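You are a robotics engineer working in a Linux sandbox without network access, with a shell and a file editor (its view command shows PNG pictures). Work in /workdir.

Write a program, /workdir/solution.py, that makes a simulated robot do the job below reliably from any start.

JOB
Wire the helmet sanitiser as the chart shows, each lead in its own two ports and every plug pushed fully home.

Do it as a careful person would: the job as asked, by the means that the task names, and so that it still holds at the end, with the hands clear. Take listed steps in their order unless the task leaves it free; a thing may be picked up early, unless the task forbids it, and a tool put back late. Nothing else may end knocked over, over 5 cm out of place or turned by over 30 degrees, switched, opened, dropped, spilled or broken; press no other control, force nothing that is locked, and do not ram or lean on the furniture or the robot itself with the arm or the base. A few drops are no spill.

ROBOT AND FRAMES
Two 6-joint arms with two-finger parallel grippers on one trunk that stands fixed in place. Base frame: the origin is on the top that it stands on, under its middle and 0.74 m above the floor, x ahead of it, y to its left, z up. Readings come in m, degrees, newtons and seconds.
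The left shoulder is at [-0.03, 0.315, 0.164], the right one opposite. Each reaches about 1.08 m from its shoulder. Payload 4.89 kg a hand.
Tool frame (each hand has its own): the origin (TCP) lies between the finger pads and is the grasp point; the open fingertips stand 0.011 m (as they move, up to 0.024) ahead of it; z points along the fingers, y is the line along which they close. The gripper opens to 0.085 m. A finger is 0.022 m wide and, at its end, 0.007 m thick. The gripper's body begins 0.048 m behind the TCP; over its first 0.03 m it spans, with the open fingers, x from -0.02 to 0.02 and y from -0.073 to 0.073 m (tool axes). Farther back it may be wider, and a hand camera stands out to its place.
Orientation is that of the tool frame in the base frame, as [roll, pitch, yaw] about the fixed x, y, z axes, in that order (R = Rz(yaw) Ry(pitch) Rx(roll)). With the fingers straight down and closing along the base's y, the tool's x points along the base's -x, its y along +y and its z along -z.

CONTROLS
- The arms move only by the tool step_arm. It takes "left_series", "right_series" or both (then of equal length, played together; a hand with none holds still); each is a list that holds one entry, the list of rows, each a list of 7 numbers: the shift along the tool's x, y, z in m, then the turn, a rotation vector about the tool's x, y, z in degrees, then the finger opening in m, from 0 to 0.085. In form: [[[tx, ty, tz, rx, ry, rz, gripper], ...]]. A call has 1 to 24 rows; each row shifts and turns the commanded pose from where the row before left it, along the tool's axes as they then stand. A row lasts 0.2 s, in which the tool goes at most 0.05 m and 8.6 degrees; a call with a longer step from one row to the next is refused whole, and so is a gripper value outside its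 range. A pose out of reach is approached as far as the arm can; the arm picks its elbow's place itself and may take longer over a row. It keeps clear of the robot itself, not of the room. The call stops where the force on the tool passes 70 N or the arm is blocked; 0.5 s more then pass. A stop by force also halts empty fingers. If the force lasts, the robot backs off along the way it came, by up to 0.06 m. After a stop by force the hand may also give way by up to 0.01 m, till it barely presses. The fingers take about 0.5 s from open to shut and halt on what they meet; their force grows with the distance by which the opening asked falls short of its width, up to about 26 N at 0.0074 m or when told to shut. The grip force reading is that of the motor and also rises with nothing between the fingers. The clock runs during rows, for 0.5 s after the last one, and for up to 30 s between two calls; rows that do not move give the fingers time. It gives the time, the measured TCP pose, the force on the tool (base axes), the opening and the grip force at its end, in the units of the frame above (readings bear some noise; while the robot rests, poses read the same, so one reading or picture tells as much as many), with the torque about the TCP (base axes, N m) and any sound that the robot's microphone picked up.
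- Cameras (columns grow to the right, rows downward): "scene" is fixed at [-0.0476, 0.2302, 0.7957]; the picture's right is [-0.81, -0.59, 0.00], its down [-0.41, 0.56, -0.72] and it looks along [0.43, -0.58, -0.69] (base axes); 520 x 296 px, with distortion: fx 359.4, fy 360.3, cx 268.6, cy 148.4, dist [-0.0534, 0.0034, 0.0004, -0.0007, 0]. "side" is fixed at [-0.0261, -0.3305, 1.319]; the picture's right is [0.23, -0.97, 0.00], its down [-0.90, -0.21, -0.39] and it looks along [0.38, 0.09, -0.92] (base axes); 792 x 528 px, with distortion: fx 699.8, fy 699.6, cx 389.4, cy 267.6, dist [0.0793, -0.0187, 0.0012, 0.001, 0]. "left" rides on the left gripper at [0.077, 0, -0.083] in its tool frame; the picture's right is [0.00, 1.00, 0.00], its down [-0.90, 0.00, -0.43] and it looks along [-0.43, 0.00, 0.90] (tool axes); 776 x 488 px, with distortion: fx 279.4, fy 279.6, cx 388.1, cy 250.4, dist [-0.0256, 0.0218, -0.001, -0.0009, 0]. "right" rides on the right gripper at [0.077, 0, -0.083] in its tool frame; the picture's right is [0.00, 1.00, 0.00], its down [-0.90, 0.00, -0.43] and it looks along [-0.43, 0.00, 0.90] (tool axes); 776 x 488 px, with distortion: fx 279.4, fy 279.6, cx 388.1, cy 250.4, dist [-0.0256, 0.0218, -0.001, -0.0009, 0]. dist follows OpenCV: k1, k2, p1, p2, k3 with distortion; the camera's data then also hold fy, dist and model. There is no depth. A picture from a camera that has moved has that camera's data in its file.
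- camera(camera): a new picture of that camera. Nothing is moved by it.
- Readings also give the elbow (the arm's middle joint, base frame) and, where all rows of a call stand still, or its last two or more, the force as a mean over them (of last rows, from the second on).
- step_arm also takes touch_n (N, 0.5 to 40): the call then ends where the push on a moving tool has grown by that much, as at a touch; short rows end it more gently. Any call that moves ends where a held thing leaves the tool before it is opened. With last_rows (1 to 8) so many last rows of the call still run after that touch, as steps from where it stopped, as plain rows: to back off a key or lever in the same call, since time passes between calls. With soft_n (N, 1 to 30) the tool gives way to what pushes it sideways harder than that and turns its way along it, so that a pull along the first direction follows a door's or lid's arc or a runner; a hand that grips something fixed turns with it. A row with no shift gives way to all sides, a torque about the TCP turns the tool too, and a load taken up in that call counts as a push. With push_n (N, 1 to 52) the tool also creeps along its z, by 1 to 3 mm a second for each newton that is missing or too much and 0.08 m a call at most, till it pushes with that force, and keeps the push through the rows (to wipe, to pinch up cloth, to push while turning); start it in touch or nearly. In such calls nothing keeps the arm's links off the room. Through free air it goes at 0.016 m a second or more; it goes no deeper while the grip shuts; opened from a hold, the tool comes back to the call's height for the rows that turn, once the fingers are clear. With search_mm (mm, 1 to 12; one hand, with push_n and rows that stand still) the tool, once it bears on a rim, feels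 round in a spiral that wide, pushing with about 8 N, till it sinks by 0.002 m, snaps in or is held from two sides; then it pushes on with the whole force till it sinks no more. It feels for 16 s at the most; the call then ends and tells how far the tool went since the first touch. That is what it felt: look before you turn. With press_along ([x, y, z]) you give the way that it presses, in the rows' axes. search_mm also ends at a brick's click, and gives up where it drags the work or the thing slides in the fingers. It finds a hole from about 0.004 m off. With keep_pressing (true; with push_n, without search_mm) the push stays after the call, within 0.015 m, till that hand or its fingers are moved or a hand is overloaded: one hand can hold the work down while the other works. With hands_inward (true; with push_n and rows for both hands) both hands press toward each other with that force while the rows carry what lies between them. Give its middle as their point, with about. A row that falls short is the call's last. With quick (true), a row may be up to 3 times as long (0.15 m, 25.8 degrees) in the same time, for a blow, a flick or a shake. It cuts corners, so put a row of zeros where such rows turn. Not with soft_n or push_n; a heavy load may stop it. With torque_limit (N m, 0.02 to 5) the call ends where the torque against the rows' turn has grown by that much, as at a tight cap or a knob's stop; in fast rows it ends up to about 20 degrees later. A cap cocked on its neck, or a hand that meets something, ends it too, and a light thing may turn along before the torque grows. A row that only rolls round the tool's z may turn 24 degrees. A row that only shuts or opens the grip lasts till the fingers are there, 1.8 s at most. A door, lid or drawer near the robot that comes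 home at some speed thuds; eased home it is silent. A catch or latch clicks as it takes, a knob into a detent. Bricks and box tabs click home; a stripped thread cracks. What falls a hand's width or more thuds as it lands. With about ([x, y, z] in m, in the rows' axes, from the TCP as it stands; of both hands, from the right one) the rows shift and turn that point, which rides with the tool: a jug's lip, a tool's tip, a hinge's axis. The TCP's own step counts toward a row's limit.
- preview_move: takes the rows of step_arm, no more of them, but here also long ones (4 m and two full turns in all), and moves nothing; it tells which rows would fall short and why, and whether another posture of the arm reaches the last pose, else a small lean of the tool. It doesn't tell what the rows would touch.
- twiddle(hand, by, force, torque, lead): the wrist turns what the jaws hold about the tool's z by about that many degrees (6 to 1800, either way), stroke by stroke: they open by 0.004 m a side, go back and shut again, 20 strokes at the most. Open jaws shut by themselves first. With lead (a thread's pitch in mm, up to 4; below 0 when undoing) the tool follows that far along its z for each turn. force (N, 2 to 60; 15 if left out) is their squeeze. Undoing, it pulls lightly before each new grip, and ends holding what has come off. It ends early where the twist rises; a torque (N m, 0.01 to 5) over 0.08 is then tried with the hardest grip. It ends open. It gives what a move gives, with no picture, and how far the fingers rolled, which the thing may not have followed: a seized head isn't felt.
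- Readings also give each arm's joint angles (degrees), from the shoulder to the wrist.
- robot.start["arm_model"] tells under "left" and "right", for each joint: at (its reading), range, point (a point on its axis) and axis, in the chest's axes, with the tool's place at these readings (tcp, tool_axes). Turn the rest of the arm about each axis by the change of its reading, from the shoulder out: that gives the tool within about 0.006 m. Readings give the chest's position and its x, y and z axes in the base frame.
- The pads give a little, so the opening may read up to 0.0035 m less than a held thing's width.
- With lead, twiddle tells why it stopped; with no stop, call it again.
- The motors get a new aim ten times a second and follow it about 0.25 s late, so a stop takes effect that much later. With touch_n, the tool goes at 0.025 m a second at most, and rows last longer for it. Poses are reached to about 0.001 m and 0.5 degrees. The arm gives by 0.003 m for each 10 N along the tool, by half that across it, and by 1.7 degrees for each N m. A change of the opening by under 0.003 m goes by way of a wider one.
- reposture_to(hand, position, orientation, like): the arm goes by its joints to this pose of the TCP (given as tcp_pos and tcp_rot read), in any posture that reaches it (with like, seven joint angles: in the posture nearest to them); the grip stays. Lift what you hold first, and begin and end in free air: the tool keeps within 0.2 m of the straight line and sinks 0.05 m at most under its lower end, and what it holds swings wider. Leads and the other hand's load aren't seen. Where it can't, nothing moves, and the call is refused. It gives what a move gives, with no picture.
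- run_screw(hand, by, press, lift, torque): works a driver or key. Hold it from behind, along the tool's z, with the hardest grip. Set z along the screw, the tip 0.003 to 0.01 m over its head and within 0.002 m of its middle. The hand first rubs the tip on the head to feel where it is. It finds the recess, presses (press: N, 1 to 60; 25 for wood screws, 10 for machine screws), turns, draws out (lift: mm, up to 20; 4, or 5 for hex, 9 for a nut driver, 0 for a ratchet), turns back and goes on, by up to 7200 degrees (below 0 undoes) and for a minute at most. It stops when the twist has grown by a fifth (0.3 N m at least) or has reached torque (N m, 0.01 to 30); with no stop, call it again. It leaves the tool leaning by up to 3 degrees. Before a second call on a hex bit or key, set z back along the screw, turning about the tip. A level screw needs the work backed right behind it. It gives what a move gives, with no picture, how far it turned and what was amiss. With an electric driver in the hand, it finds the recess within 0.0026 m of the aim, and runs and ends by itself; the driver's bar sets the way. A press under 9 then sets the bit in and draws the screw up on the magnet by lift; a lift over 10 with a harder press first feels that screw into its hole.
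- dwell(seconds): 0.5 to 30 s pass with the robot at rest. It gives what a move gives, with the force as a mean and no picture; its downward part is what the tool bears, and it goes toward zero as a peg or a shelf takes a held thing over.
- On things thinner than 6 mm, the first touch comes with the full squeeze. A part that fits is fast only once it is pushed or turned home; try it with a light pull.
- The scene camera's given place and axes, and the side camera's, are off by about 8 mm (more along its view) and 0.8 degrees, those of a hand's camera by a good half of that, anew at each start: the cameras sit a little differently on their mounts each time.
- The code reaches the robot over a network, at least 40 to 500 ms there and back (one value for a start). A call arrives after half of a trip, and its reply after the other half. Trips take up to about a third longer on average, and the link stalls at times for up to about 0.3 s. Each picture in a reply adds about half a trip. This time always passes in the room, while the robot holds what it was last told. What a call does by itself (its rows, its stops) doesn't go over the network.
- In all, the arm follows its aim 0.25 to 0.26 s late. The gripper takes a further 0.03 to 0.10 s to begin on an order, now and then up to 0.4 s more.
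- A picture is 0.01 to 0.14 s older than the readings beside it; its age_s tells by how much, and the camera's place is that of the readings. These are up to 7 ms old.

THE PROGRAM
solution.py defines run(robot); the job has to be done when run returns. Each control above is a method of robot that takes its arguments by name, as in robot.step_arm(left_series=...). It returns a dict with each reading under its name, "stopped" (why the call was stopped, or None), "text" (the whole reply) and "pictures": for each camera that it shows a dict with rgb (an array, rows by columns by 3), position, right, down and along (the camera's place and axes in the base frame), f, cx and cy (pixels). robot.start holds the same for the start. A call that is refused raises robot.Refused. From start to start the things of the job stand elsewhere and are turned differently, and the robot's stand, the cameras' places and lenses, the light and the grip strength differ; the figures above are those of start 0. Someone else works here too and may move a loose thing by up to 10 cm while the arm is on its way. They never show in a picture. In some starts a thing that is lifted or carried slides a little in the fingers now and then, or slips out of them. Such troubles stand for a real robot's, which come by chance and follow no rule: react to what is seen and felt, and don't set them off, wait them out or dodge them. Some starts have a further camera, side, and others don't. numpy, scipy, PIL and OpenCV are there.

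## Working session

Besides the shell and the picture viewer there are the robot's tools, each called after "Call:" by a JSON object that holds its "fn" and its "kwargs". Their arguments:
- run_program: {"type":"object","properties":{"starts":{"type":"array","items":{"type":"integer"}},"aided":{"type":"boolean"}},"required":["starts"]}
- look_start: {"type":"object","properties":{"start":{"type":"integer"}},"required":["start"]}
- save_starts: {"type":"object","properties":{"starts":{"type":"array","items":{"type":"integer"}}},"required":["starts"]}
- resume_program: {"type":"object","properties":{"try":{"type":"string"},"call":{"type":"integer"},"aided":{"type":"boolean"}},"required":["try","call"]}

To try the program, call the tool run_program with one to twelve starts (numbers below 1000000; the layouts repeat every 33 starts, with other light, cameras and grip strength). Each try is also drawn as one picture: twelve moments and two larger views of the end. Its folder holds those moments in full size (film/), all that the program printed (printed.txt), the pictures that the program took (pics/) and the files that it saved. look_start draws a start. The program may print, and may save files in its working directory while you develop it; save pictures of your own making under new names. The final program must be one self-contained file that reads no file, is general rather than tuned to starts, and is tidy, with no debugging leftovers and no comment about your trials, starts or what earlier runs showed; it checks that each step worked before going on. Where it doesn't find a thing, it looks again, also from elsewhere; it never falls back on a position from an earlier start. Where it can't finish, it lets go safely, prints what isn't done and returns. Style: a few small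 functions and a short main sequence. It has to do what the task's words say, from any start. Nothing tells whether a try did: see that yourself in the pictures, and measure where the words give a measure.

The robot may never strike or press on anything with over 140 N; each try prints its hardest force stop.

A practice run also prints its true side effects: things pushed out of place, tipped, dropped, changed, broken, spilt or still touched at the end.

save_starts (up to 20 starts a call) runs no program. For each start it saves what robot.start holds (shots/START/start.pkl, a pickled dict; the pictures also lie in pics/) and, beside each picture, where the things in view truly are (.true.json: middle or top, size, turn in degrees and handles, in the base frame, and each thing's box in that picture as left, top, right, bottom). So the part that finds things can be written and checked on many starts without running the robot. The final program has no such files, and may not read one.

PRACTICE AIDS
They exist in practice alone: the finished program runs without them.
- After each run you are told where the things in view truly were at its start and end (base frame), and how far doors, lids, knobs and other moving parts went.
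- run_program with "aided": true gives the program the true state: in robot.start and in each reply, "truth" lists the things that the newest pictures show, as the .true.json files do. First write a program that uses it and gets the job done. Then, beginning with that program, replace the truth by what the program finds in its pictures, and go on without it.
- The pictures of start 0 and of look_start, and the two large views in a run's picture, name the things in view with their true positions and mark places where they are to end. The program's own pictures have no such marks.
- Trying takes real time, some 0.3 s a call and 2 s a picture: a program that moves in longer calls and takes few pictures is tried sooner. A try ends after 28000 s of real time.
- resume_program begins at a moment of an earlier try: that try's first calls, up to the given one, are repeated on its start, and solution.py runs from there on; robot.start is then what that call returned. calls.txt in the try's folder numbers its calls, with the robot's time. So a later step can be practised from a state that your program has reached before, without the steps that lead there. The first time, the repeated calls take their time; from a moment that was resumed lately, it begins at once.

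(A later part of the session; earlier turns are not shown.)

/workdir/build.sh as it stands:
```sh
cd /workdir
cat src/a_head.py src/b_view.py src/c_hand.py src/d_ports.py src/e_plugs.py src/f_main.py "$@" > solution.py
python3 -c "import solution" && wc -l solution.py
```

```bash
cd /workdir && cat src/f_main.py src/z_debug.py; cat src/y_exp.py; cat rep.py
```

```text
# ---------------------------------------------------------------- getting to know the bench

# Each arm's way from over the work to where it is clear of the other arm.
OVER_WORK = pointing((0.33, -0.12, 0.28))
WAYS_OUT = {
    "left": [pointing((0.33, 0.3, 0.3))],
    "right": [pointing((x, y, 0.32), yaw=yaw) for x, y, yaw in (
        (0.36, -0.42, 0), (0.42, -0.55, -20), (0.28, -0.73, -38), (0.06, -0.8, -55),
        (-0.16, -0.74, -72))]}
# Tilt, yaw and roll of the looks at a port, in the order in which they are tried.
WIDE = [(30, 0, 20), (30, -35, 0), (5, 0, -15), (30, 35, 0), (20, 0, 0), (15, 20, 15)]
NEAR = [(12, 0, 0), (25, -20, -20), (5, 0, -10), (10, -25, -30), (15, 15, 15), (0, 0, -20)]


class Bench:
    """The two hands, of which one works at a time, and the places of the ports."""

    def __init__(self, robot):
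        self.hand, self.idle = Hand(robot, "right"), Hand(robot, "left")
        self.ports, self.sightings = {}, []
        self.home, self.tries = set(), Counter()

    @property
    def front(self):
        return min(port[0] for port in self.ports.values())

    def get_ready(self):
        for hand, way in ((self.idle, WAYS_OUT["left"]), (self.hand, WAYS_OUT["right"][:1])):
            hand.move(pointing((way[0][0, 3], hand.pose[1, 3], 0.32)), way[-1])

    def change_hands(self):
        self.hand.move(OVER_WORK, *WAYS_OUT[self.hand.name])
        self.hand, self.idle = self.idle, self.hand
        self.hand.move(*WAYS_OUT[self.hand.name][::-1], OVER_WORK)


def find_boxes(hand):
    """Rough places of all ports, from the teal ozone box and the purple lamp box."""
    places = [pointing((x, y, 0.26), tilt) for x, y, tilt in (
        (0.31, -0.11, 14), (0.34, -0.21, 12), (0.3, -0.03, 18), (0.38, -0.3, 10), (0.3, 0.05, 20))]
    for view in hand.views_from(places):
        ozone, lamp = box_front(view, "teal"), box_front(view, "purple")
        if ozone is not None and lamp is not None and abs(ozone[0] - lamp[0]) < 0.03:
            timer, pitch = (ozone + lamp) / 2, np.array([0, TIMER_PITCH, 0])
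            return {"OZONE": ozone, "1": timer + pitch, "2": timer, "3": timer - pitch,
                    "UV LAMP": lamp, "FAN": lamp - (0, BOX_WIDTH + 0.05, 0)}
    raise Setback("the boxes are not to be seen")


def facing(port, tilt, yaw, roll, distance):
    """A tool pose that points at the port from a distance and is clear of its box."""
    place = pointing(port, tilt, yaw, roll) @ pose((0, 0, -distance))
    place[0, 3] = min(place[0, 3], port[0] - 0.05)
    return place


def survey(bench):
    """Measures the ports that the working hand can see, and with them its camera's mounting."""
    for names, angles, distance, wanted in (
            (["1", "2", "3"], WIDE, 0.105, 4), (["OZONE"], NEAR, 0.07, 1),
            (["UV LAMP"], NEAR, 0.07, 1), (["FAN"], NEAR, 0.07, 2)):
        middle = names[len(names) // 2]
        places = (facing(bench.ports[middle], *angle, distance) for angle in angles)
        for view in bench.hand.views_from(places):
            holes = find_holes(view, [bench.ports[name] for name in names])
            bench.sightings += [(name, view, hole) for name, hole in zip(names, holes)]
            wanted -= len(holes) > 0
            if not wanted:
                break
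        if bench.sightings:
            misses = adjust(bench.ports, [bench.hand.mount, bench.idle.mount], bench.sightings)
            bench.sightings = [seen for seen, miss in zip(bench.sightings, misses) if miss < 2]


def find_ports(bench):
    bench.get_ready()
    bench.ports = find_boxes(bench.hand)
    survey(bench)
    for _ in range(3):
        bench.change_hands()
        survey(bench)
        names = [name for name, _, _ in bench.sightings]
        own = sum(view.mount is bench.hand.mount for _, view, _ in bench.sightings)
        if min(map(names.count, bench.ports)) >= 2 and min(own, len(names) - own) >= 9:
            return
    raise Setback("the ports could not be measured")


def stereo_views(bench):
    """Yields pairs of pictures from side by side: of the whole work, then from elsewhere."""
    x, y = bench.front - 0.07, (bench.ports["OZONE"][1] + bench.ports["FAN"][1]) / 2
    for dx, dy, z, tilt in ((0, 0, 0.26, -4), (0, 0.16, 0.2, 0), (0.02, -0.12, 0.2, 0),
                            (-0.07, 0, 0.26, -15), (-0.05, 0.05, 0.2, 15)):
        places = [pointing((x + dx, y + dy + side, z), tilt) for side in (-0.09, 0.09)]
        views = list(bench.hand.views_from(places))
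        if len(views) == 2:
            yield views


def search(bench):
    """The plugs, by the port that each is for, and a pair of pictures of the whole work."""
    space = grid(np.arange(0.06, bench.front + 0.05, 0.002),
                 np.arange(bench.ports["FAN"][1] - 0.16, bench.ports["OZONE"][1] + 0.18, 0.002),
                 np.arange(BODY_HALF, 0.06, 0.011))
    found, overview, named = {colour: [] for colour in WIRING}, [], {}
    for views in stereo_views(bench):
        overview = overview or views
        for colour, plugs in found.items():
            plugs += islice(find_plugs(views, colour, space, plugs), 2 - len(plugs))
        if sum(map(len, found.values())) == len(LEAD_OF):
            break
    for colour, plugs in found.items():
        pairings = [list(zip(names, plugs)) for names in permutations(WIRING[colour])]
        named.update(min(pairings, key=lambda pairs: sum(
            apart(plug, pose(bench.ports[name])) ** 2 - is_in(plug, bench.ports[name])
            for name, plug in pairs)))
    return named, overview


def take_stock(bench):
    """The loose plugs and the overview, set right by the heights that most plugs must have."""
    plugs, views = search(bench)
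    if not plugs:
        raise Setback("no plug is to be seen")
    heights = np.array([behind(plug, 0.015)[2] for plug in plugs.values()])
    fix = pose((0, 0, np.median(np.where(heights > 0.025, PORT_HEIGHT, BODY_HALF) - heights)))
    for view in views:
        view.given = fix @ view.given
    loose = {name: fix @ plug for name, plug in plugs.items()
             if not is_in(fix @ plug, bench.ports[name])}
    for name, plug in loose.items():
        if behind(plug, 0.015)[2] < 0.012 and abs(plug[2, 0]) < 0.15:
            loose[name] = lying(*plug[:2, 3], heading(plug))
    bench.home -= set(loose)
    return loose, views


# ---------------------------------------------------------------- handling a plug

# Outer corners of the half-shut gripper and its camera, in the tool frame.
GRIPPER = np.vstack([grid(xs, (-y, y), z).reshape(-1, 3) for xs, y, z in (
    ((-0.011, 0.011), 0.022, 0.024), ((-0.0195, 0.0195), 0.045, -0.025),
    ((-0.02, 0.02), 0.065, -0.06), ((-0.038, 0.1), 0.03, -0.075))])


def grasp_with(tilt):
    """The tool's pose in the frame of a plug that it holds, fingertips just off the table."""
    angle = np.radians(abs(tilt))
    depth = FINGER_REACH * np.cos(angle) + FINGER_HALF * np.sin(angle)
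    return pointing((-0.0215, 0, depth + 0.0015 - BODY_HALF), tilt)


def level(plug):
    """The plug's pose made roughly level, about the place where it is gripped."""
    pitch = np.clip(-np.degrees(np.arcsin(plug[2, 0])), -10, 20)
    return pose(behind(plug, 0.019), 0, pitch, heading(plug)) @ pose((0.019, 0, 0))


def lifted(bench, plug):
    """The plug's pose when it is raised over the plugs in the ports, and clear of the boxes."""
    plug = level(plug)
    return shifted(plug, (min(0.0, bench.front - 0.028 - plug[0, 3]), 0, 0.065 - plug[2, 3]))


def ready_to_carry(bench, plug, target):
    """Brings in a hand that can take the plug to the target; returns its grasp, or None."""
    stations = [lifted(bench, plug), level(plug), lifted(bench, target), target]
    for hand, tilt in product((bench.hand, bench.idle), (8, 0, 16, -8, 24, -16, 32)):
        way = [station @ grasp_with(tilt) for station in stations]
        corners = np.vstack([transform(place, GRIPPER) for place in way])
        hits = (corners[:, 0] > bench.front) & (corners[:, 2] < BOX_HEIGHT + 0.004)
        if hand.spans(*way) and not hits.any():
            if hand is bench.idle:
                bench.change_hands()
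            if hand.reaches(*way):
                return grasp_with(tilt)
    return None


def refit(hand, colour, plug, freedom):
    plug = fit_plug([hand.look()], colour, [plug], freedom)
    if plug is None:
        raise Setback(f"the {colour} plug is not where it was")
    return plug


def take_hold(bench, colour, plug, grasp):
    """Shuts the fingers on the plug; returns the plug's pose as seen from just over it."""
    hand, over = bench.hand, lifted(bench, plug) @ grasp
    hand.grip = AJAR
    hand.move(shifted(over, (0, 0, 0.05)), over)
    plug = refit(hand, colour, plug, ON_TABLE)
    goal = level(plug) @ grasp
    hand.feel(shifted(goal, (0, 0, 0.02)), goal)
    if apart(hand.pose, goal) > 0.007:
        raise Setback(f"the fingers do not get down beside the {colour} plug")
    hand.set_grip(SHUT)
    if hand.opening > 2 * BODY_HALF + 0.001:  # a cable is caught too: grip above it
        hand.set_grip(AJAR)
        hand.move(shifted(goal, (0, 0, 0.004)))
        hand.set_grip(SHUT)
    if not hand.holds_plug():
        raise Setback(f"the fingers did not close on the {colour} plug")
    return plug


def carry(bench, colour, plug, target, grasp):
    """Brings the plug over the target; returns the grasp as it turned out."""
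    hand = bench.hand
    plug = level(refit(hand, colour, take_hold(bench, colour, plug, grasp), ON_TABLE))
    grasp = relative(plug, hand.pose)
    hand.move(lifted(bench, plug) @ grasp, stride=0.015)
    hand.move(lifted(bench, target) @ grasp, stride=0.02)
    return grasp


def press(hand, **options):
    """Presses the held plug ahead, into its port; tells whether it snapped in."""
    hand.heard = ""
    hand.step([hand.aim] * 11, push_n=18, press_along=hand.aim[0, :3].tolist(), **options)
    hand.aim = hand.pose
    return "snap" in hand.heard


def connect(bench, name, plug, port, grasp):
    hand, colour = bench.hand, LEAD_OF[name]
    grasp = carry(bench, colour, plug, port, grasp)
    hand.move(shifted(port, (-0.022, 0, 0)) @ grasp, stride=0.015)
    held = hand.pose @ np.linalg.inv(grasp)
    if not hand.holds_plug() or apart(refit(hand, colour, held, IN_FINGERS), held) > 0.003:
        raise Setback(f"the {colour} plug slid in the fingers")
    before = shifted(port, (-BARREL_LENGTH - 0.004, 0, 0)) @ grasp
    hand.move(before)
    hand.settle(before)
    barrel = transform(np.linalg.inv(grasp), (0.004, 0, 0)).tolist()
    if not press(hand, search_mm=6, about=barrel) and apart(hand.pose, port @ grasp) > 0.005:
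        raise Setback(f"the {colour} plug did not go into port {name}")
    hand.release()
    make_sure(bench, name)


def set_aside(bench, name, plug, spot, grasp):
    grasp = carry(bench, LEAD_OF[name], plug, spot, grasp)
    bench.hand.feel(spot @ grasp)
    bench.hand.release()


def tow(bench, name, place, target, grasp):
    """Draws a plug that the fingers cannot get at into the open, by its cable."""
    hand = bench.hand
    hand.grip = AJAR
    hand.move(shifted(place, (0, 0, 0.11)) @ grasp, shifted(place, (0, 0, 0.05)) @ grasp)
    hand.feel(shifted(place, (0, 0, -0.001)) @ grasp)
    hand.set_grip(SHUT)
    if not 0.0005 < hand.opening < 0.006:
        raise Setback(f"the fingers did not close on the {LEAD_OF[name]} cable")
    hand.feel(target @ grasp)
    hand.release()


def make_sure(bench, name):
    """Looks closely at the plug in a port, and presses it again unless it is fully home."""
    port, colour = bench.ports[name], LEAD_OF[name]
    guesses = [pose(port - (gap, 0, 0)) for gap in (0, 0.004, 0.008)]
    bench.home.discard(name)
    for _ in range(3):
        views = bench.hand.views_from(facing(port, *angles, 0.06) for angles in NEAR)
        plugs = (fit_plug([view], colour, guesses, IN_PORT) for view in views)
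        plug = next((plug for plug in plugs if is_in(plug, port)), None)
        if plug is not None and port[0] - plug[0, 3] < HOME_GAP:
            bench.home.add(name)
            return
        grasp = None if plug is None else ready_to_carry(bench, plug, pose(port))
        if grasp is None:
            break
        take_hold(bench, colour, plug, grasp)
        press(bench.hand)
        bench.hand.release()
    raise Setback(f"the {colour} plug is not home in port {name}")


def let_go(hand):
    """Sets down what the hand may hold and lifts the hand clear."""
    with suppress(Setback):
        if hand.grip == SHUT and hand.opening > 0.002 and hand.aim[2, 3] > 0.04:
            hand.move(shifted(hand.aim, (-0.02, 0, 0)), stride=0.01)
            hand.feel(shifted(hand.aim, (0, 0, FINGER_REACH + 0.003 - hand.aim[2, 3])))
    with suppress(Setback):
        hand.release()


# ---------------------------------------------------------------- choosing what to do next

Option = namedtuple("Option", "cost action name start target")


def clutter(views, name, plug):
    """How much other cables are in the way of fingers that come down on the plug."""
    heights = np.arange(0.002, 0.05, 0.004)
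    room = grid(np.arange(-0.034, 0, 0.002), np.arange(-0.022, 0.023, 0.002), heights - BODY_HALF)
    points = transform(lying(*level(plug)[:2, 3], heading(plug)), room)
    cables = sum(cable_at(views, other, points) for other in set(WIRING) - {LEAD_OF[name]})
    return (cables * np.interp(heights, (0.01, 0.018), (2, 25))).max(axis=2).mean()


def lies_under(view, colour, others):
    """Whether a lead of one of the other colours cuts this lead's picture in two."""
    own = view.colours[colour] > 0.3
    _, labels, sizes, _ = cv2.connectedComponentsWithStats(np.uint8(own))
    pieces = (np.unique(labels[own & view.fringes[other]]) for other in others)
    return any(np.sum(sizes[touching, cv2.CC_STAT_AREA] > 30) > 1 for touching in pieces)


def covering(plug, target, other, margin=0.0):
    """How much a plug taken to the target, and its cable, would cover another; 0 if not."""
    knee, tail = behind(target, 0.05), behind(target, 0.15)
    ends = (target[:3, 3], tail, tail + (0, (plug - target)[1, 3] / 2, 0))
    cable = np.vstack([np.linspace(knee, end, 40) for end in ends])
    distance = np.linalg.norm((cable - behind(other, 0.02))[:, :2], axis=1).min()
    room = margin + (0.042 if target[2, 3] > 2 * BODY_HALF else 0.033)
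    return 1.2 - distance / room if distance < room else 0.0


def free_spots(bench, loose, views, name):
    """Yields places on the table for a loose plug, each with how awkward it would be there."""
    plug, others = loose[name], [place for other, place in loose.items() if other != name]
    ports = {other: pose(port) for other, port in bench.ports.items()}
    across = np.arange(bench.ports["FAN"][1], bench.ports["OZONE"][1], 0.008)
    for spot in (lying(bench.front - gap, y, 0) for gap in (0.028, 0.045, 0.07) for y in across):
        covers = sum(covering(plug, spot, other) for other in others)
        covered = sum(covering(loose.get(other, port), port, spot, margin=0.004)
                      for other, port in ports.items() if other != name)
        crosses = sum((other - plug)[1, 3] * (other - spot)[1, 3] < 0 for other in others)
        ways = 4 * apart(plug, spot) + 5 * apart(spot, ports[name])
        yield spot, 4 * clutter(views, name, spot) + 3 * covers + 8 * covered + crosses + ways


def cable_places(views, name, plug):
    """Yields poses, like a plug's, for a grip on its cable where that lies on the table."""
    column = grid(np.arange(0, 0.008, 0.002), 0.0, np.arange(0.002, 0.05, 0.004) - BODY_HALF)

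    def seen(place):
        return cable_at(views, LEAD_OF[name], transform(place, column)).mean(axis=0)

    place = lying(*behind(plug, 0.04)[:2], heading(plug))
    for _ in range(14):
        onward = [place @ pose(yaw=bend) @ pose((-0.01, 0, 0))
                  for bend in sorted(range(-40, 41, 8), key=abs)]
        place = max(onward, key=lambda place: max(seen(place) * (1 - 12 * column[0, :, 2])))
        if seen(place)[0] > 0.6:
            yield place @ pose((0.019, 0, 0))


def options(bench, loose, views, name):
    """Yields what could be done with one loose plug: connect it, set it aside or tow it."""
    plug, port, colour = loose[name], pose(bench.ports[name]), LEAD_OF[name]
    crowded = 2 * max(0.0, clutter(views, name, plug) - 1)
    under = lies_under(views[1], colour, {LEAD_OF[other] for other in loose} - {colour})
    covers = {other: covering(plug, port, loose[other]) for other in set(loose) - {name}}
    cost = 0.2 * ORDER.index(name) + 0.5 * under + crowded + 10 * sum(covers.values())
    yield Option(cost, connect, name, plug, port)

    # Of two plugs that lie before each other's ports, one has to make room.
    is_locked = any(share * covering(loose[other], pose(bench.ports[other]), plug)
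                    for other, share in covers.items())
    for spot, awkward in free_spots(bench, loose, views, name):
        cost = (0.5 if is_locked else 3) + crowded + 0.1 * awkward
        yield Option(cost, set_aside, name, plug, spot)
    for place in cable_places(views, name, plug):
        cost = 3.5 + 4 * clutter(views, name, place) + apart(plug, place)
        yield Option(cost, tow, name, place, place @ pose((-0.06, 0, 0.02)))


def do_next(bench, loose, views):
    """Carries out the least awkward option that a hand can manage."""
    def rank(option):
        return option.cost + max(0, bench.tries[option.action, option.name] - 1)

    choices = [option for name in loose for option in options(bench, loose, views, name)]
    for _, action, name, start, target in sorted(choices, key=rank):
        grasp = ready_to_carry(bench, start, target)
        if grasp is not None:
            bench.tries[action, name] += 1
            return action(bench, name, start, target, grasp)
    raise Setback("no hand gets at the loose plugs")


# ---------------------------------------------------------------- the job

def wire_up(bench):
    for _ in range(24):
        try:
            loose, views = take_stock(bench)
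            if loose:
                do_next(bench, loose, views)
                continue
            for name in bench.ports:
                make_sure(bench, name)
            return
        except Setback as setback:
            print("Looking again:", setback)
            let_go(bench.hand)


def run(robot):
    bench = Bench(robot)
    try:
        find_ports(bench)
        wire_up(bench)
    except (Setback, robot.Refused) as trouble:
        print("Stopped:", trouble)
        let_go(bench.hand)
    with suppress(Setback):
        bench.hand.move(OVER_WORK)
    for name in set(LEAD_OF) - bench.home:
        print(f"Not done: the {LEAD_OF[name]} plug is not home in port {name}")


# ---- debug wrapper
import pickle as _pk, time as _tm, sys as _sys
np.set_printoptions(precision=1,suppress=True,linewidth=200)
_S=[None]
def _fp(T):
    return '(%.1f,%.1f,%.1f|%.1f,%.1f,%.1f)'%(*T[:3,3]*1000,*Rotation.from_matrix(T[:3,:3]).as_euler('xyz',degrees=True))
class _Spy:
    def __init__(s,robot):
        s._r=robot;s.start=robot.start;s.Refused=robot.Refused;s.n=0;s.log=[];s.f=open('trace.txt','w');s.last=robot.start;s.fits=[];s.states=[]
    def _who(s):
        f=_sys._getframe(2);o=[]
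        while f and f.f_code.co_name!='run':
            if f.f_code.co_name not in('step','stay','<genexpr>','<listcomp>','_w','look','_look','<lambda>'):o.append(f.f_code.co_name)
            f=f.f_back
        return '<'.join(o[:3])
    def w(s,*a):print(s.n,*a,file=s.f,flush=True)
    def step_arm(s,**k):
        r=s._r.step_arm(**k);s.n+=1;s.last=r;h='left' if 'left_series' in k else 'right'
        s.w(s._who(),h[0],len(k[h+'_series'][0]),{a:b for a,b in k.items() if 'series' not in a and a!='press_along'} or '',r['clock'],np.array(r[h+'_tcp_pos'])*1000,r[h+'_tcp_rot'],'f',r[h+'_force'],'o',r[h+'_opening'],r[h+'_finger_force'],(r['stopped'] or '')[:110],{a:b for a,b in r.items() if not a.startswith(('left_','right_','chest','stopped')) and 'allow' not in a and a not in('text','pictures','truth','clock')} or '')
        return r
    def preview_move(s,**k):
        r=s._r.preview_move(**k);s.n+=1;s.w(s._who(),list(k)[0][0],r['text'][:110]);return r
    def camera(s,camera):
        r=s._r.camera(camera=camera);s.n+=1
        T=[t for t in r.get('truth',[]) if 'plug' in t['name']]
        s.log.append(dict(n=s.n,who=s._who(),hand=camera,pic={k:v for k,v in r['pictures'][camera].items() if k!='rgb'},truth=T,o=s.last.get(camera+'_opening')))
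        s.w(s._who(),'PIC',len(s.log)-1,' '.join('%s(%.0f,%.0f,%.0f;%.0f,%.0f)'%(t['name'][0],*np.array(t['centre'])*1000,t.get('yaw',0)-90,t.get('tilt',0)-90) for t in T))
        return r
    def __getattr__(s,a):
        def call(**k):
            r=getattr(s._r,a)(**k);s.n+=1;s.w(a,k,r['stopped']);return r
        return call
_hl=Hand.look
def _look(self):
    v=_hl(self);_S[0].log[-1].update(given=v.given,mount=v.mount,tcp=self.pose);return v
Hand.look=_look
def _wrap(name,fmt):
    f=globals().get(name)
    if f is None:return
    def _w(*a,**k):
        r=f(*a,**k);t=fmt(r,*a,**k)
        if t:_S[0].w('  #',name,t)
        return r
    globals()[name]=_w
def _ff(r,views,colour,guesses,freedom):
    who=_sys._getframe(2).f_code.co_name
    if who=='<genexpr>':who='plug_at'
    plug=guesses[0];err=misfit(views,colour,plug if r is None else r)
    _S[0].fits.append(dict(i=len(_S[0].log)-1,who=who,colour=colour,guess=plug,freedom=freedom,fit=r,err=err,nv=len(views)))
    if r is None:return '%s %s NONE %.3f'%(who,colour,err)
    return '%s%d %s %s %s err %.3f'%(who,len(views),colour,_fp(r),'' if who=='plug_around' else 'd'+_fp(relative(plug,r)),err)
_wrap('fit_plug',_ff)
_opt=options
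def options(*a):
    o=list(_opt(*a));b={}
    for x in sorted(o,key=lambda x:-x.cost):b[x.action.__name__]=x
    _S[0].w('  # options',a[3],' '.join('%s %.2f (%.0f,%.0f)'%(k,x.cost,*x.target[:2,3]*1000) for k,x in sorted(b.items())),'clutter %.2f'%clutter(a[2],a[3],a[1][a[3]]))
    return o
def _act(name):
    f=globals()[name]
    def _w(bench,n,start,target,grasp):
        _S[0].w('  # ACT',name,n,bench.hand.name,_fp(start),_fp(target));return f(bench,n,start,target,grasp)
    _w.__name__=name;globals()[name]=_w
for _n in('connect','set_aside','tow'):_act(_n)
_ts=take_stock
def take_stock(bench):
    _S[0].states.append(dict(n=_S[0].n,i=len(_S[0].log),ports=bench.ports,hand=bench.hand.name,hands={h.name:dict(mount=h.mount,camera=h.camera,aim=h.aim,grip=h.grip,foot=h.foot) for h in(bench.hand,bench.idle)}))
    return _ts(bench)
_wrap('find_holes',lambda r,*a:'%d'%len(r))
_wrap('box_front',lambda r,v,c:'%s %s'%(c,None if r is None else r*1000))
_wrap('adjust',lambda r,p,m,s:' '.join(str(x*1000) for x in p.values())+' res %.2f %.2f '%(r.mean(),r.max())+str(np.r_[m[0][:3]*1000,m[0][3:]]))
_run=run
def run(robot):
    global print
    spy=_S[0]=_Spy(robot);import builtins
    def print(*a,**k):
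        builtins.print(*a,**k)
        if 'file' not in k:builtins.print('##',*a,file=spy.f,flush=True)
    try:_run(spy)
    finally:import resource;spy.w('MEM',resource.getrusage(0).ru_maxrss//1024,'CPU',int(_tm.process_time()));_pk.dump(dict(log=spy.log,fits=spy.fits,states=spy.states),open('log.pkl','wb'))

def run(robot):
    np.set_printoptions(precision=3,suppress=True)
    R=Hand.__new__(Hand);R.robot=robot;R.name='right';R.grip=OPEN;R.heard=''
    R.stay(1);R.aim=R.pose
    goal=pointing((0.296,-0.367,0.11),5)
    for st in (1,0.04,0.015,0.015,0.007):
        r=robot.preview_move(right_series=[R.rows(R.aim,[goal],st,30)]);print(st,r['text'][:300])
    R.move(pointing((0.36,-0.2,0.3)),pointing((0.42,-0.6,0.3)))
    # true inner limit beyond the table's side, by moving inward
    for z in (0.3,0.2):
      for t in (8,0,-16):
        R.move(pointing((0.39,-0.46,z+.02),t))
        start=R.aim
        rows=R.rows(R.aim,[pointing((0.19,-0.46,z+.02),t)],0.01,8)
        r=robot.preview_move(right_series=[rows])
        R.step(rows);print(z,t,R.pose[:3,3],r['text'][:60])
        R.move(start)
from lib import *
# summary of a batch: python3 rep.py 012
for d in sorted(glob.glob(f'runs/{sys.argv[1]}_start*'),key=lambda d:int(d.split('start')[1])):
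    if not os.path.exists(d+'/log.pkl'):print(d,'no log');continue
    R=Run(d);tr=open(d+'/trace.txt').read()
    g=[float(x) for x in re.findall(r'set_grip<take_hold.* o 0\.01\d* ([\d.]+)',tr)]
    F=[f for f in R.fits if f['fit'] is not None]
    gaps=[(f['guess'][0,3]-f['fit'][0,3])*1000 for f in F if f['who']=='plug_at' and f['nv']==1] or [0]
    acts=' '.join({'connect':'','set_aside':'a','tow':'T'}[a]+n[0]+("'" if h=='right' else '') for a,n,h in re.findall(r'ACT (\w+) (.+?) (left|right)',tr))
    err=lambda w,n:max([f['err'] for f in F if f['who']==w and f['nv']==n] or [0])*100
    print(d[9:],'[%s]'%acts,'grip %.0f'%np.median(g or [0]),*set(re.findall(r"'heard': '([^']*)",tr))-{'snap'},'gap %.1f..%.1f'%(min(gaps),max(gaps)),'err L%.0f R%.0f P%.0f/%.0f'%(err('plug_around',2),err('refit',1),err('plug_at',2),err('plug_at',1)),'none',[f['i'] for f in R.fits if f['fit'] is None],'extra',sum('stereo' in l['who'] for l in R.log)-2*len(R.states),'touch',tr.count('changed by as much'),'slide %.1f'%max([apart(f['fit'],f['guess'])*1000 for f in F if f['freedom']==IN_FINGERS] or [0]),'presses',tr.count('push_n'))
```

```bash
cd /workdir && sh build.sh src/z_debug.py && ls runs | tail -12 && df -h /workdir | tail -1 && free -m
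```

```text
954 solution.py
015_start100
015_start16
015_start21
015_start22
015_start24
015_start27
015_start28
015_start30
015_start42
015_start65
015_start77
015_start83
/dev/vda        252G  3.4G   78G   5% /
               total        used        free      shared  buff/cache   available
Mem:            3984         353        3544          13         312        3631
Swap:              0           0           0
```

Call:
{"fn": "run_program", "kwargs": {"starts": [133,143,162,132,134,135,136,142,145,146], "aided": true}}

```text
start 133: the program ran to its end; ended at 320 s after 261 calls; force stops 0; side effects: none; picture: runs/016_start133/film.png
truly, at the start (base frame, m): red lead middle [0.144, -0.103, 0.003]; red plug middle [0.275, 0.124, 0.007], turned 88.0 degrees; red plug middle [0.263, -0.336, 0.007], turned 88.0 degrees; yellow lead middle [0.234, -0.113, 0.005]; yellow plug middle [0.313, 0.076, 0.007], turned 96.0 degrees; yellow plug middle [0.345, -0.252, 0.007], turned 96.0 degrees; blue lead middle [0.196, -0.045, 0.004]; blue plug middle [0.245, 0.068, 0.007], turned 102.0 degrees; blue plug middle [0.286, -0.128, 0.007], turned 102.0 degrees; wiring chart middle [0.59, -0.125, 0.303], turned -89.0 degrees; polisher leaflet middle [0.591, 0.35, 0.303], turned -90.0 degrees
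truly, at the end (base frame, m): red lead middle [0.233, -0.164, 0.013]; red plug middle [0.375, 0.01, 0.04], turned 90.0 degrees; red plug middle [0.375, -0.365, 0.04], turned 90.0 degrees; yellow lead middle [0.258, -0.005, 0.021]; yellow plug middle [0.375, 0.135, 0.04], turned 90.0 degrees; yellow plug middle [0.375, -0.1, 0.04], turned 91.0 degrees; blue lead middle [0.3, -0.133, 0.028]; blue plug middle [0.375, -0.045, 0.04], turned 90.0 degrees; blue plug middle [0.375, -0.225, 0.04], turned 90.0 degrees; wiring chart middle [0.59, -0.125, 0.303], turned -89.0 degrees

start 143: the program ran to its end; ended at 276 s after 240 calls; force stops 0; side effects: none; picture: runs/016_start143/film.png
truly, at the start (base frame, m): red lead middle [0.173, -0.115, 0.003]; red plug middle [0.316, 0.104, 0.007], turned 85.0 degrees; red plug middle [0.279, -0.354, 0.007], turned 85.0 degrees; yellow lead middle [0.243, -0.144, 0.004]; yellow plug middle [0.331, 0.025, 0.007], turned 93.0 degrees; yellow plug middle [0.351, -0.304, 0.007], turned 92.0 degrees; blue lead middle [0.239, -0.113, 0.004]; blue plug middle [0.326, -0.028, 0.007], turned 79.0 degrees; blue plug middle [0.292, -0.222, 0.007], turned 81.0 degrees; wiring chart middle [0.595, -0.134, 0.303], turned -91.0 degrees; polisher leaflet middle [0.591, 0.35, 0.303], turned -90.0 degrees
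truly, at the end (base frame, m): red lead middle [0.234, -0.163, 0.012]; red plug middle [0.375, 0.01, 0.04], turned 90.0 degrees; red plug middle [0.375, -0.365, 0.04], turned 90.0 degrees; yellow lead middle [0.296, -0.032, 0.028]; yellow plug middle [0.375, 0.135, 0.04], turned 90.0 degrees; yellow plug middle [0.375, -0.1, 0.04], turned 90.0 degrees; blue lead middle [0.301, -0.129, 0.027]; blue plug middle [0.375, -0.045, 0.04], turned 90.0 degrees; blue plug middle [0.375, -0.225, 0.04], turned 90.0 degrees; wiring chart middle [0.595, -0.134, 0.303], turned -91.0 degrees

start 162: the program ran to its end; ended at 428 s after 359 calls; force stops 0; side effects: none; picture: runs/016_start162/film.png
truly, at the start (base frame, m): red lead middle [0.18, -0.118, 0.003]; red plug middle [0.276, 0.126, 0.007], turned 97.0 degrees; red plug middle [0.332, -0.33, 0.007], turned 97.0 degrees; yellow lead middle [0.255, -0.135, 0.003]; yellow plug middle [0.325, 0.043, 0.007], turned 101.0 degrees; yellow plug middle [0.379, -0.282, 0.007], turned 97.0 degrees; blue lead middle [0.247, -0.12, 0.005]; blue plug middle [0.305, -0.014, 0.007], turned 95.0 degrees; blue plug middle [0.33, -0.212, 0.007], turned 95.0 degrees; wiring chart middle [0.591, -0.132, 0.303], turned -91.0 degrees; polisher leaflet middle [0.591, 0.35, 0.303], turned -90.0 degrees; worn pad middle [0.305, 0.252, 0.021], turned -90.0 degrees; pad board middle [0.305, 0.252, 0.004], turned -90.0 degrees
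truly, at the end (base frame, m): red lead middle [0.232, -0.164, 0.012]; red plug middle [0.375, 0.01, 0.04], turned 90.0 degrees; red plug middle [0.375, -0.365, 0.04], turned 90.0 degrees; yellow lead middle [0.283, -0.035, 0.01]; yellow plug middle [0.375, 0.135, 0.04], turned 90.0 degrees; yellow plug middle [0.367, -0.235, 0.007], turned 65.0 degrees; blue lead middle [0.297, -0.132, 0.025]; blue plug middle [0.375, -0.045, 0.04], turned 90.0 degrees; blue plug middle [0.372, -0.224, 0.039], turned 87.0 degrees; wiring chart middle [0.591, -0.132, 0.303], turned -91.0 degrees
Looking again: no hand gets at the loose plugs
Looking again: no hand gets at the loose plugs
Looking again: no hand gets at the loose plugs
Looking again: no hand gets at the loose plugs
Looking again: no hand gets at the loose plugs
Looking again: no hand gets at the loose plugs
Looking again: the fingers did not close on the yellow cable
Looking again: no hand gets at the loose plugs
Looking again: the fingers did not close on the yellow cable
Looking again: no hand gets at the loose plugs
Looking again: no hand gets at the loose plugs
Looking again: no hand gets at the loose plugs
Looking again: no hand gets at the loose plugs
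Looking again: no hand gets at the loose plugs
Looking again: no hand gets at the loose plugs
Looking again: no hand gets at the loose plugs
Not done: the yellow plug is not home in port 3

start 132: the program ran to its end; ended at 330 s after 244 calls; force stops 0; side effects: none; picture: runs/016_start132/film.png
truly, at the start (base frame, m): red lead middle [0.251, -0.245, 0.003]; red plug middle [0.372, -0.013, 0.007], turned 91.0 degrees; red plug middle [0.38, -0.473, 0.007], turned 91.0 degrees; yellow lead middle [0.298, -0.233, 0.003]; yellow plug middle [0.376, -0.066, 0.007], turned 90.0 degrees; yellow plug middle [0.41, -0.393, 0.007], turned 93.0 degrees; blue lead middle [0.297, -0.204, 0.005]; blue plug middle [0.373, -0.109, 0.007], turned 86.0 degrees; blue plug middle [0.364, -0.305, 0.007], turned 89.0 degrees; wiring chart middle [0.642, -0.202, 0.303], turned -91.0 degrees; polisher leaflet middle [0.641, 0.25, 0.303], turned -90.0 degrees; worn pad middle [0.355, 0.152, 0.021], turned -90.0 degrees; pad board middle [0.355, 0.152, 0.004], turned -90.0 degrees; spindle thumb nut middle [0.38, 0.3, 0.109], turned -90.0 degrees
truly, at the end (base frame, m): red lead middle [0.284, -0.256, 0.012]; red plug middle [0.425, -0.09, 0.04], turned 90.0 degrees; red plug middle [0.425, -0.465, 0.04], turned 90.0 degrees; yellow lead middle [0.311, -0.089, 0.019]; yellow plug middle [0.425, 0.035, 0.04], turned 89.0 degrees; yellow plug middle [0.425, -0.2, 0.04], turned 90.0 degrees; blue lead middle [0.35, -0.235, 0.028]; blue plug middle [0.425, -0.145, 0.04], turned 89.0 degrees; blue plug middle [0.425, -0.325, 0.04], turned 90.0 degrees; spindle thumb nut middle [0.38, 0.3, 0.109], turned -90.0 degrees; clamp flange middle [0.38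, 0.3, 0.097], turned -90.0 degrees; new pad middle [0.38, 0.3, 0.081], turned -90.0 degrees; spindle polisher middle [0.38, 0.3, 0.058], turned -90.0 degrees; polisher leaflet middle [0.641, 0.25, 0.303], turned -90.0 degrees; wiring chart middle [0.642, -0.202, 0.303], turned -91.0 degrees; worn pad middle [0.355, 0.152, 0.021], turned -90.0 degrees

start 134: the program ran to its end; ended at 306 s after 240 calls; force stops 0; side effects: none; picture: runs/016_start134/film.png
truly, at the start (base frame, m): red lead middle [0.212, -0.104, 0.003]; red plug middle [0.316, 0.136, 0.007], turned 101.0 degrees; red plug middle [0.365, -0.321, 0.007], turned 96.0 degrees; yellow lead middle [0.209, -0.097, 0.003]; yellow plug middle [0.335, 0.048, 0.007], turned 80.0 degrees; yellow plug middle [0.278, -0.276, 0.007], turned 77.0 degrees; blue lead middle [0.218, -0.121, 0.003]; blue plug middle [0.28, -0.017, 0.007], turned 91.0 degrees; blue plug middle [0.294, -0.218, 0.007], turned 94.0 degrees; wiring chart middle [0.591, -0.12, 0.303], turned -90.0 degrees; polisher leaflet middle [0.591, 0.35, 0.303], turned -90.0 degrees; worn pad middle [0.305, 0.252, 0.021], turned -90.0 degrees
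truly, at the end (base frame, m): red lead middle [0.235, -0.166, 0.012]; red plug middle [0.375, 0.01, 0.04], turned 90.0 degrees; red plug middle [0.375, -0.365, 0.04], turned 90.0 degrees; yellow lead middle [0.257, 0.018, 0.018]; yellow plug middle [0.375, 0.135, 0.04], turned 90.0 degrees; yellow plug middle [0.375, -0.1, 0.04], turned 90.0 degrees; blue lead middle [0.299, -0.135, 0.029]; blue plug middle [0.375, -0.045, 0.04], turned 90.0 degrees; blue plug middle [0.375, -0.225, 0.04], turned 90.0 degrees; wiring chart middle [0.591, -0.12, 0.303], turned -90.0 degrees

start 135: the program ran to its end; ended at 278 s after 247 calls; force stops 0; side effects: none; picture: runs/016_start135/film.png
truly, at the start (base frame, m): red lead middle [0.248, -0.25, 0.003]; red plug middle [0.357, -0.012, 0.007], turned 94.0 degrees; red plug middle [0.388, -0.471, 0.007], turned 94.0 degrees; yellow lead middle [0.263, -0.231, 0.003]; yellow plug middle [0.376, -0.076, 0.007], turned 85.0 degrees; yellow plug middle [0.344, -0.405, 0.007], turned 85.0 degrees; blue lead middle [0.322, -0.275, 0.003]; blue plug middle [0.384, -0.17, 0.007], turned 95.0 degrees; blue plug middle [0.401, -0.369, 0.007], turned 95.0 degrees; wiring chart middle [0.652, -0.215, 0.303], turned -90.0 degrees; polisher leaflet middle [0.641, 0.25, 0.303], turned -90.0 degrees; worn pad middle [0.355, 0.152, 0.021], turned -90.0 degrees; pad board middle [0.355, 0.152, 0.004], turned -90.0 degrees; spindle thumb nut middle [0.38, 0.3, 0.109], turned -90.0 degrees; clamp flange middle [0.38, 0.3, 0.097], turned -90.0 degrees; new pad middle [0.38, 0.3, 0.081], turned -90.0 degrees
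truly, at the end (base frame, m): red lead middle [0.28, -0.263, 0.012]; red plug middle [0.425, -0.09, 0.04], turned 90.0 degrees; red plug middle [0.425, -0.465, 0.04], turned 90.0 degrees; yellow lead middle [0.31, -0.089, 0.019]; yellow plug middle [0.425, 0.035, 0.04], turned 90.0 degrees; yellow plug middle [0.425, -0.2, 0.04], turned 90.0 degrees; blue lead middle [0.35, -0.235, 0.028]; blue plug middle [0.425, -0.145, 0.04], turned 90.0 degrees; blue plug middle [0.425, -0.325, 0.04], turned 90.0 degrees; spindle thumb nut middle [0.38, 0.3, 0.109], turned -90.0 degrees; clamp flange middle [0.38, 0.3, 0.097], turned -90.0 degrees; new pad middle [0.38, 0.3, 0.081], turned -90.0 degrees; spindle polisher middle [0.38, 0.3, 0.058], turned -90.0 degrees; polisher leaflet middle [0.641, 0.25, 0.303], turned -90.0 degrees; worn pad middle [0.355, 0.152, 0.021], turned -90.0 degrees; wiring chart middle [0.652, -0.215, 0.303], turned -90.0 degrees

start 136: the program ran to its end; ended at 308 s after 256 calls; force stops 0; side effects: none; picture: runs/016_start136/film.png
truly, at the start (base frame, m): red lead middle [0.234, -0.199, 0.003]; red plug middle [0.338, 0.041, 0.007], turned 95.0 degrees; red plug middle [0.38, -0.417, 0.007], turned 95.0 degrees; yellow lead middle [0.298, -0.183, 0.003]; yellow plug middle [0.374, -0.007, 0.007], turned 97.0 degrees; yellow plug middle [0.415, -0.334, 0.007], turned 97.0 degrees; blue lead middle [0.324, -0.165, 0.003]; blue plug middle [0.378, -0.055, 0.007], turned 99.0 degrees; blue plug middle [0.41, -0.253, 0.007], turned 99.0 degrees; wiring chart middle [0.647, -0.153, 0.303], turned -91.0 degrees; worn pad middle [0.355, 0.202, 0.021], turned -90.0 degrees; pad board middle [0.355, 0.202, 0.004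], turned -90.0 degrees; polisher leaflet middle [0.641, 0.3, 0.303], turned -90.0 degrees; spindle thumb nut middle [0.38, 0.35, 0.109], turned -90.0 degrees
truly, at the end (base frame, m): red lead middle [0.283, -0.208, 0.011]; red plug middle [0.425, -0.04, 0.04], turned 90.0 degrees; red plug middle [0.425, -0.415, 0.04], turned 90.0 degrees; yellow lead middle [0.311, -0.04, 0.018]; yellow plug middle [0.425, 0.085, 0.04], turned 90.0 degrees; yellow plug middle [0.425, -0.15, 0.04], turned 90.0 degrees; blue lead middle [0.35, -0.185, 0.028]; blue plug middle [0.425, -0.095, 0.04], turned 90.0 degrees; blue plug middle [0.425, -0.275, 0.04], turned 91.0 degrees; wiring chart middle [0.647, -0.153, 0.303], turned -91.0 degrees; worn pad middle [0.355, 0.202, 0.021], turned -90.0 degrees; pad board middle [0.355, 0.202, 0.004], turned -90.0 degrees
Looking again: the fingers do not get down beside the yellow plug

start 142: the program ran to its end; ended at 378 s after 272 calls; force stops 0; side effects: none; picture: runs/016_start142/film.png
truly, at the start (base frame, m): red lead middle [0.211, -0.254, 0.003]; red plug middle [0.323, -0.023, 0.007], turned 94.0 degrees; red plug middle [0.349, -0.479, 0.007], turned 92.0 degrees; yellow lead middle [0.194, -0.214, 0.003]; yellow plug middle [0.31, -0.062, 0.007], turned 82.0 degrees; yellow plug middle [0.271, -0.39, 0.007], turned 81.0 degrees; blue lead middle [0.208, -0.2, 0.005]; blue plug middle [0.305, -0.129, 0.007], turned 68.0 degrees; blue plug middle [0.245, -0.319, 0.007], turned 69.0 degrees; wiring chart middle [0.603, -0.226, 0.303], turned -90.0 degrees; polisher leaflet middle [0.591, 0.25, 0.303], turned -90.0 degrees
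truly, at the end (base frame, m): red lead middle [0.251, -0.237, 0.012]; red plug middle [0.375, -0.09, 0.04], turned 90.0 degrees; red plug middle [0.375, -0.465, 0.04], turned 89.0 degrees; yellow lead middle [0.259, -0.099, 0.019]; yellow plug middle [0.375, 0.035, 0.04], turned 90.0 degrees; yellow plug middle [0.375, -0.2, 0.04], turned 90.0 degrees; blue lead middle [0.3, -0.235, 0.029]; blue plug middle [0.375, -0.145, 0.04], turned 90.0 degrees; blue plug middle [0.375, -0.325, 0.04], turned 90.0 degrees; wiring chart middle [0.603, -0.226, 0.303], turned -90.0 degrees; worn pad middle [0.305, 0.152, 0.021], turned -90.0 degrees; pad board middle [0.305, 0.152, 0.004], turned -90.0 degrees; polisher leaflet middle [0.591, 0.25, 0.303], turned -90.0 degrees

start 145: the program ran to its end; ended at 282 s after 225 calls; force stops 0; side effects: none; picture: runs/016_start145/film.png
truly, at the start (base frame, m): red lead middle [0.236, -0.239, 0.003]; red plug middle [0.363, -0.01, 0.007], turned 89.0 degrees; red plug middle [0.358, -0.47, 0.007], turned 89.0 degrees; yellow lead middle [0.305, -0.205, 0.003]; yellow plug middle [0.409, -0.043, 0.007], turned 88.0 degrees; yellow plug middle [0.397, -0.373, 0.007], turned 88.0 degrees; blue lead middle [0.321, -0.205, 0.003]; blue plug middle [0.371, -0.093, 0.007], turned 101.0 degrees; blue plug middle [0.411, -0.289, 0.007], turned 101.0 degrees; wiring chart middle [0.639, -0.232, 0.303], turned -90.0 degrees; worn pad middle [0.355, 0.152, 0.021], turned -90.0 degrees; polisher leaflet middle [0.641, 0.25, 0.303], turned -90.0 degrees; pad board middle [0.355, 0.152, 0.004], turned -90.0 degrees
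truly, at the end (base frame, m): red lead middle [0.283, -0.263, 0.013]; red plug middle [0.425, -0.09, 0.04], turned 90.0 degrees; red plug middle [0.425, -0.465, 0.04], turned 90.0 degrees; yellow lead middle [0.308, -0.088, 0.018]; yellow plug middle [0.425, 0.035, 0.04], turned 90.0 degrees; yellow plug middle [0.425, -0.2, 0.04], turned 90.0 degrees; blue lead middle [0.35, -0.234, 0.028]; blue plug middle [0.425, -0.144, 0.04], turned 89.0 degrees; blue plug middle [0.425, -0.325, 0.04], turned 90.0 degrees; spindle thumb nut middle [0.38, 0.3, 0.109], turned -90.0 degrees; clamp flange middle [0.38, 0.3, 0.097], turned -90.0 degrees; new pad middle [0.38, 0.3, 0.081], turned -90.0 degrees; spindle polisher middle [0.38, 0.3, 0.058], turned -90.0 degrees; polisher leaflet middle [0.641, 0.25, 0.303], turned -90.0 degrees; worn pad middle [0.355, 0.152, 0.021], turned -90.0 degrees; wiring chart middle [0.639, -0.232, 0.303], turned -90.0 degrees

start 146: the program ran to its end; ended at 306 s after 242 calls; force stops 0; side effects: none; picture: runs/016_start146/film.png
truly, at the start (base frame, m): red lead middle [0.144, -0.11, 0.003]; red plug middle [0.263, 0.122, 0.007], turned 93.0 degrees; red plug middle [0.277, -0.338, 0.007], turned 89.0 degrees; yellow lead middle [0.136, -0.143, 0.003]; yellow plug middle [0.225, 0.035, 0.007], turned 103.0 degrees; yellow plug middle [0.248, -0.292, 0.007], turned 98.0 degrees; blue lead middle [0.165, -0.105, 0.003]; blue plug middle [0.264, -0.033, 0.007], turned 71.0 degrees; blue plug middle [0.201, -0.223, 0.007], turned 71.0 degrees; wiring chart middle [0.543, -0.104, 0.303], turned -89.0 degrees; polisher leaflet middle [0.541, 0.35, 0.303], turned -90.0 degrees
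truly, at the end (base frame, m): red lead middle [0.2, -0.141, 0.013]; red plug middle [0.325, 0.01, 0.04], turned 90.0 degrees; red plug middle [0.325, -0.365, 0.04], turned 89.0 degrees; yellow lead middle [0.209, 0.003, 0.018]; yellow plug middle [0.325, 0.135, 0.04], turned 89.0 degrees; yellow plug middle [0.325, -0.1, 0.04], turned 89.0 degrees; blue lead middle [0.25, -0.134, 0.027]; blue plug middle [0.325, -0.044, 0.04], turned 89.0 degrees; blue plug middle [0.325, -0.225, 0.04], turned 90.0 degrees; wiring chart middle [0.543, -0.104, 0.303], turned -89.0 degrees
```

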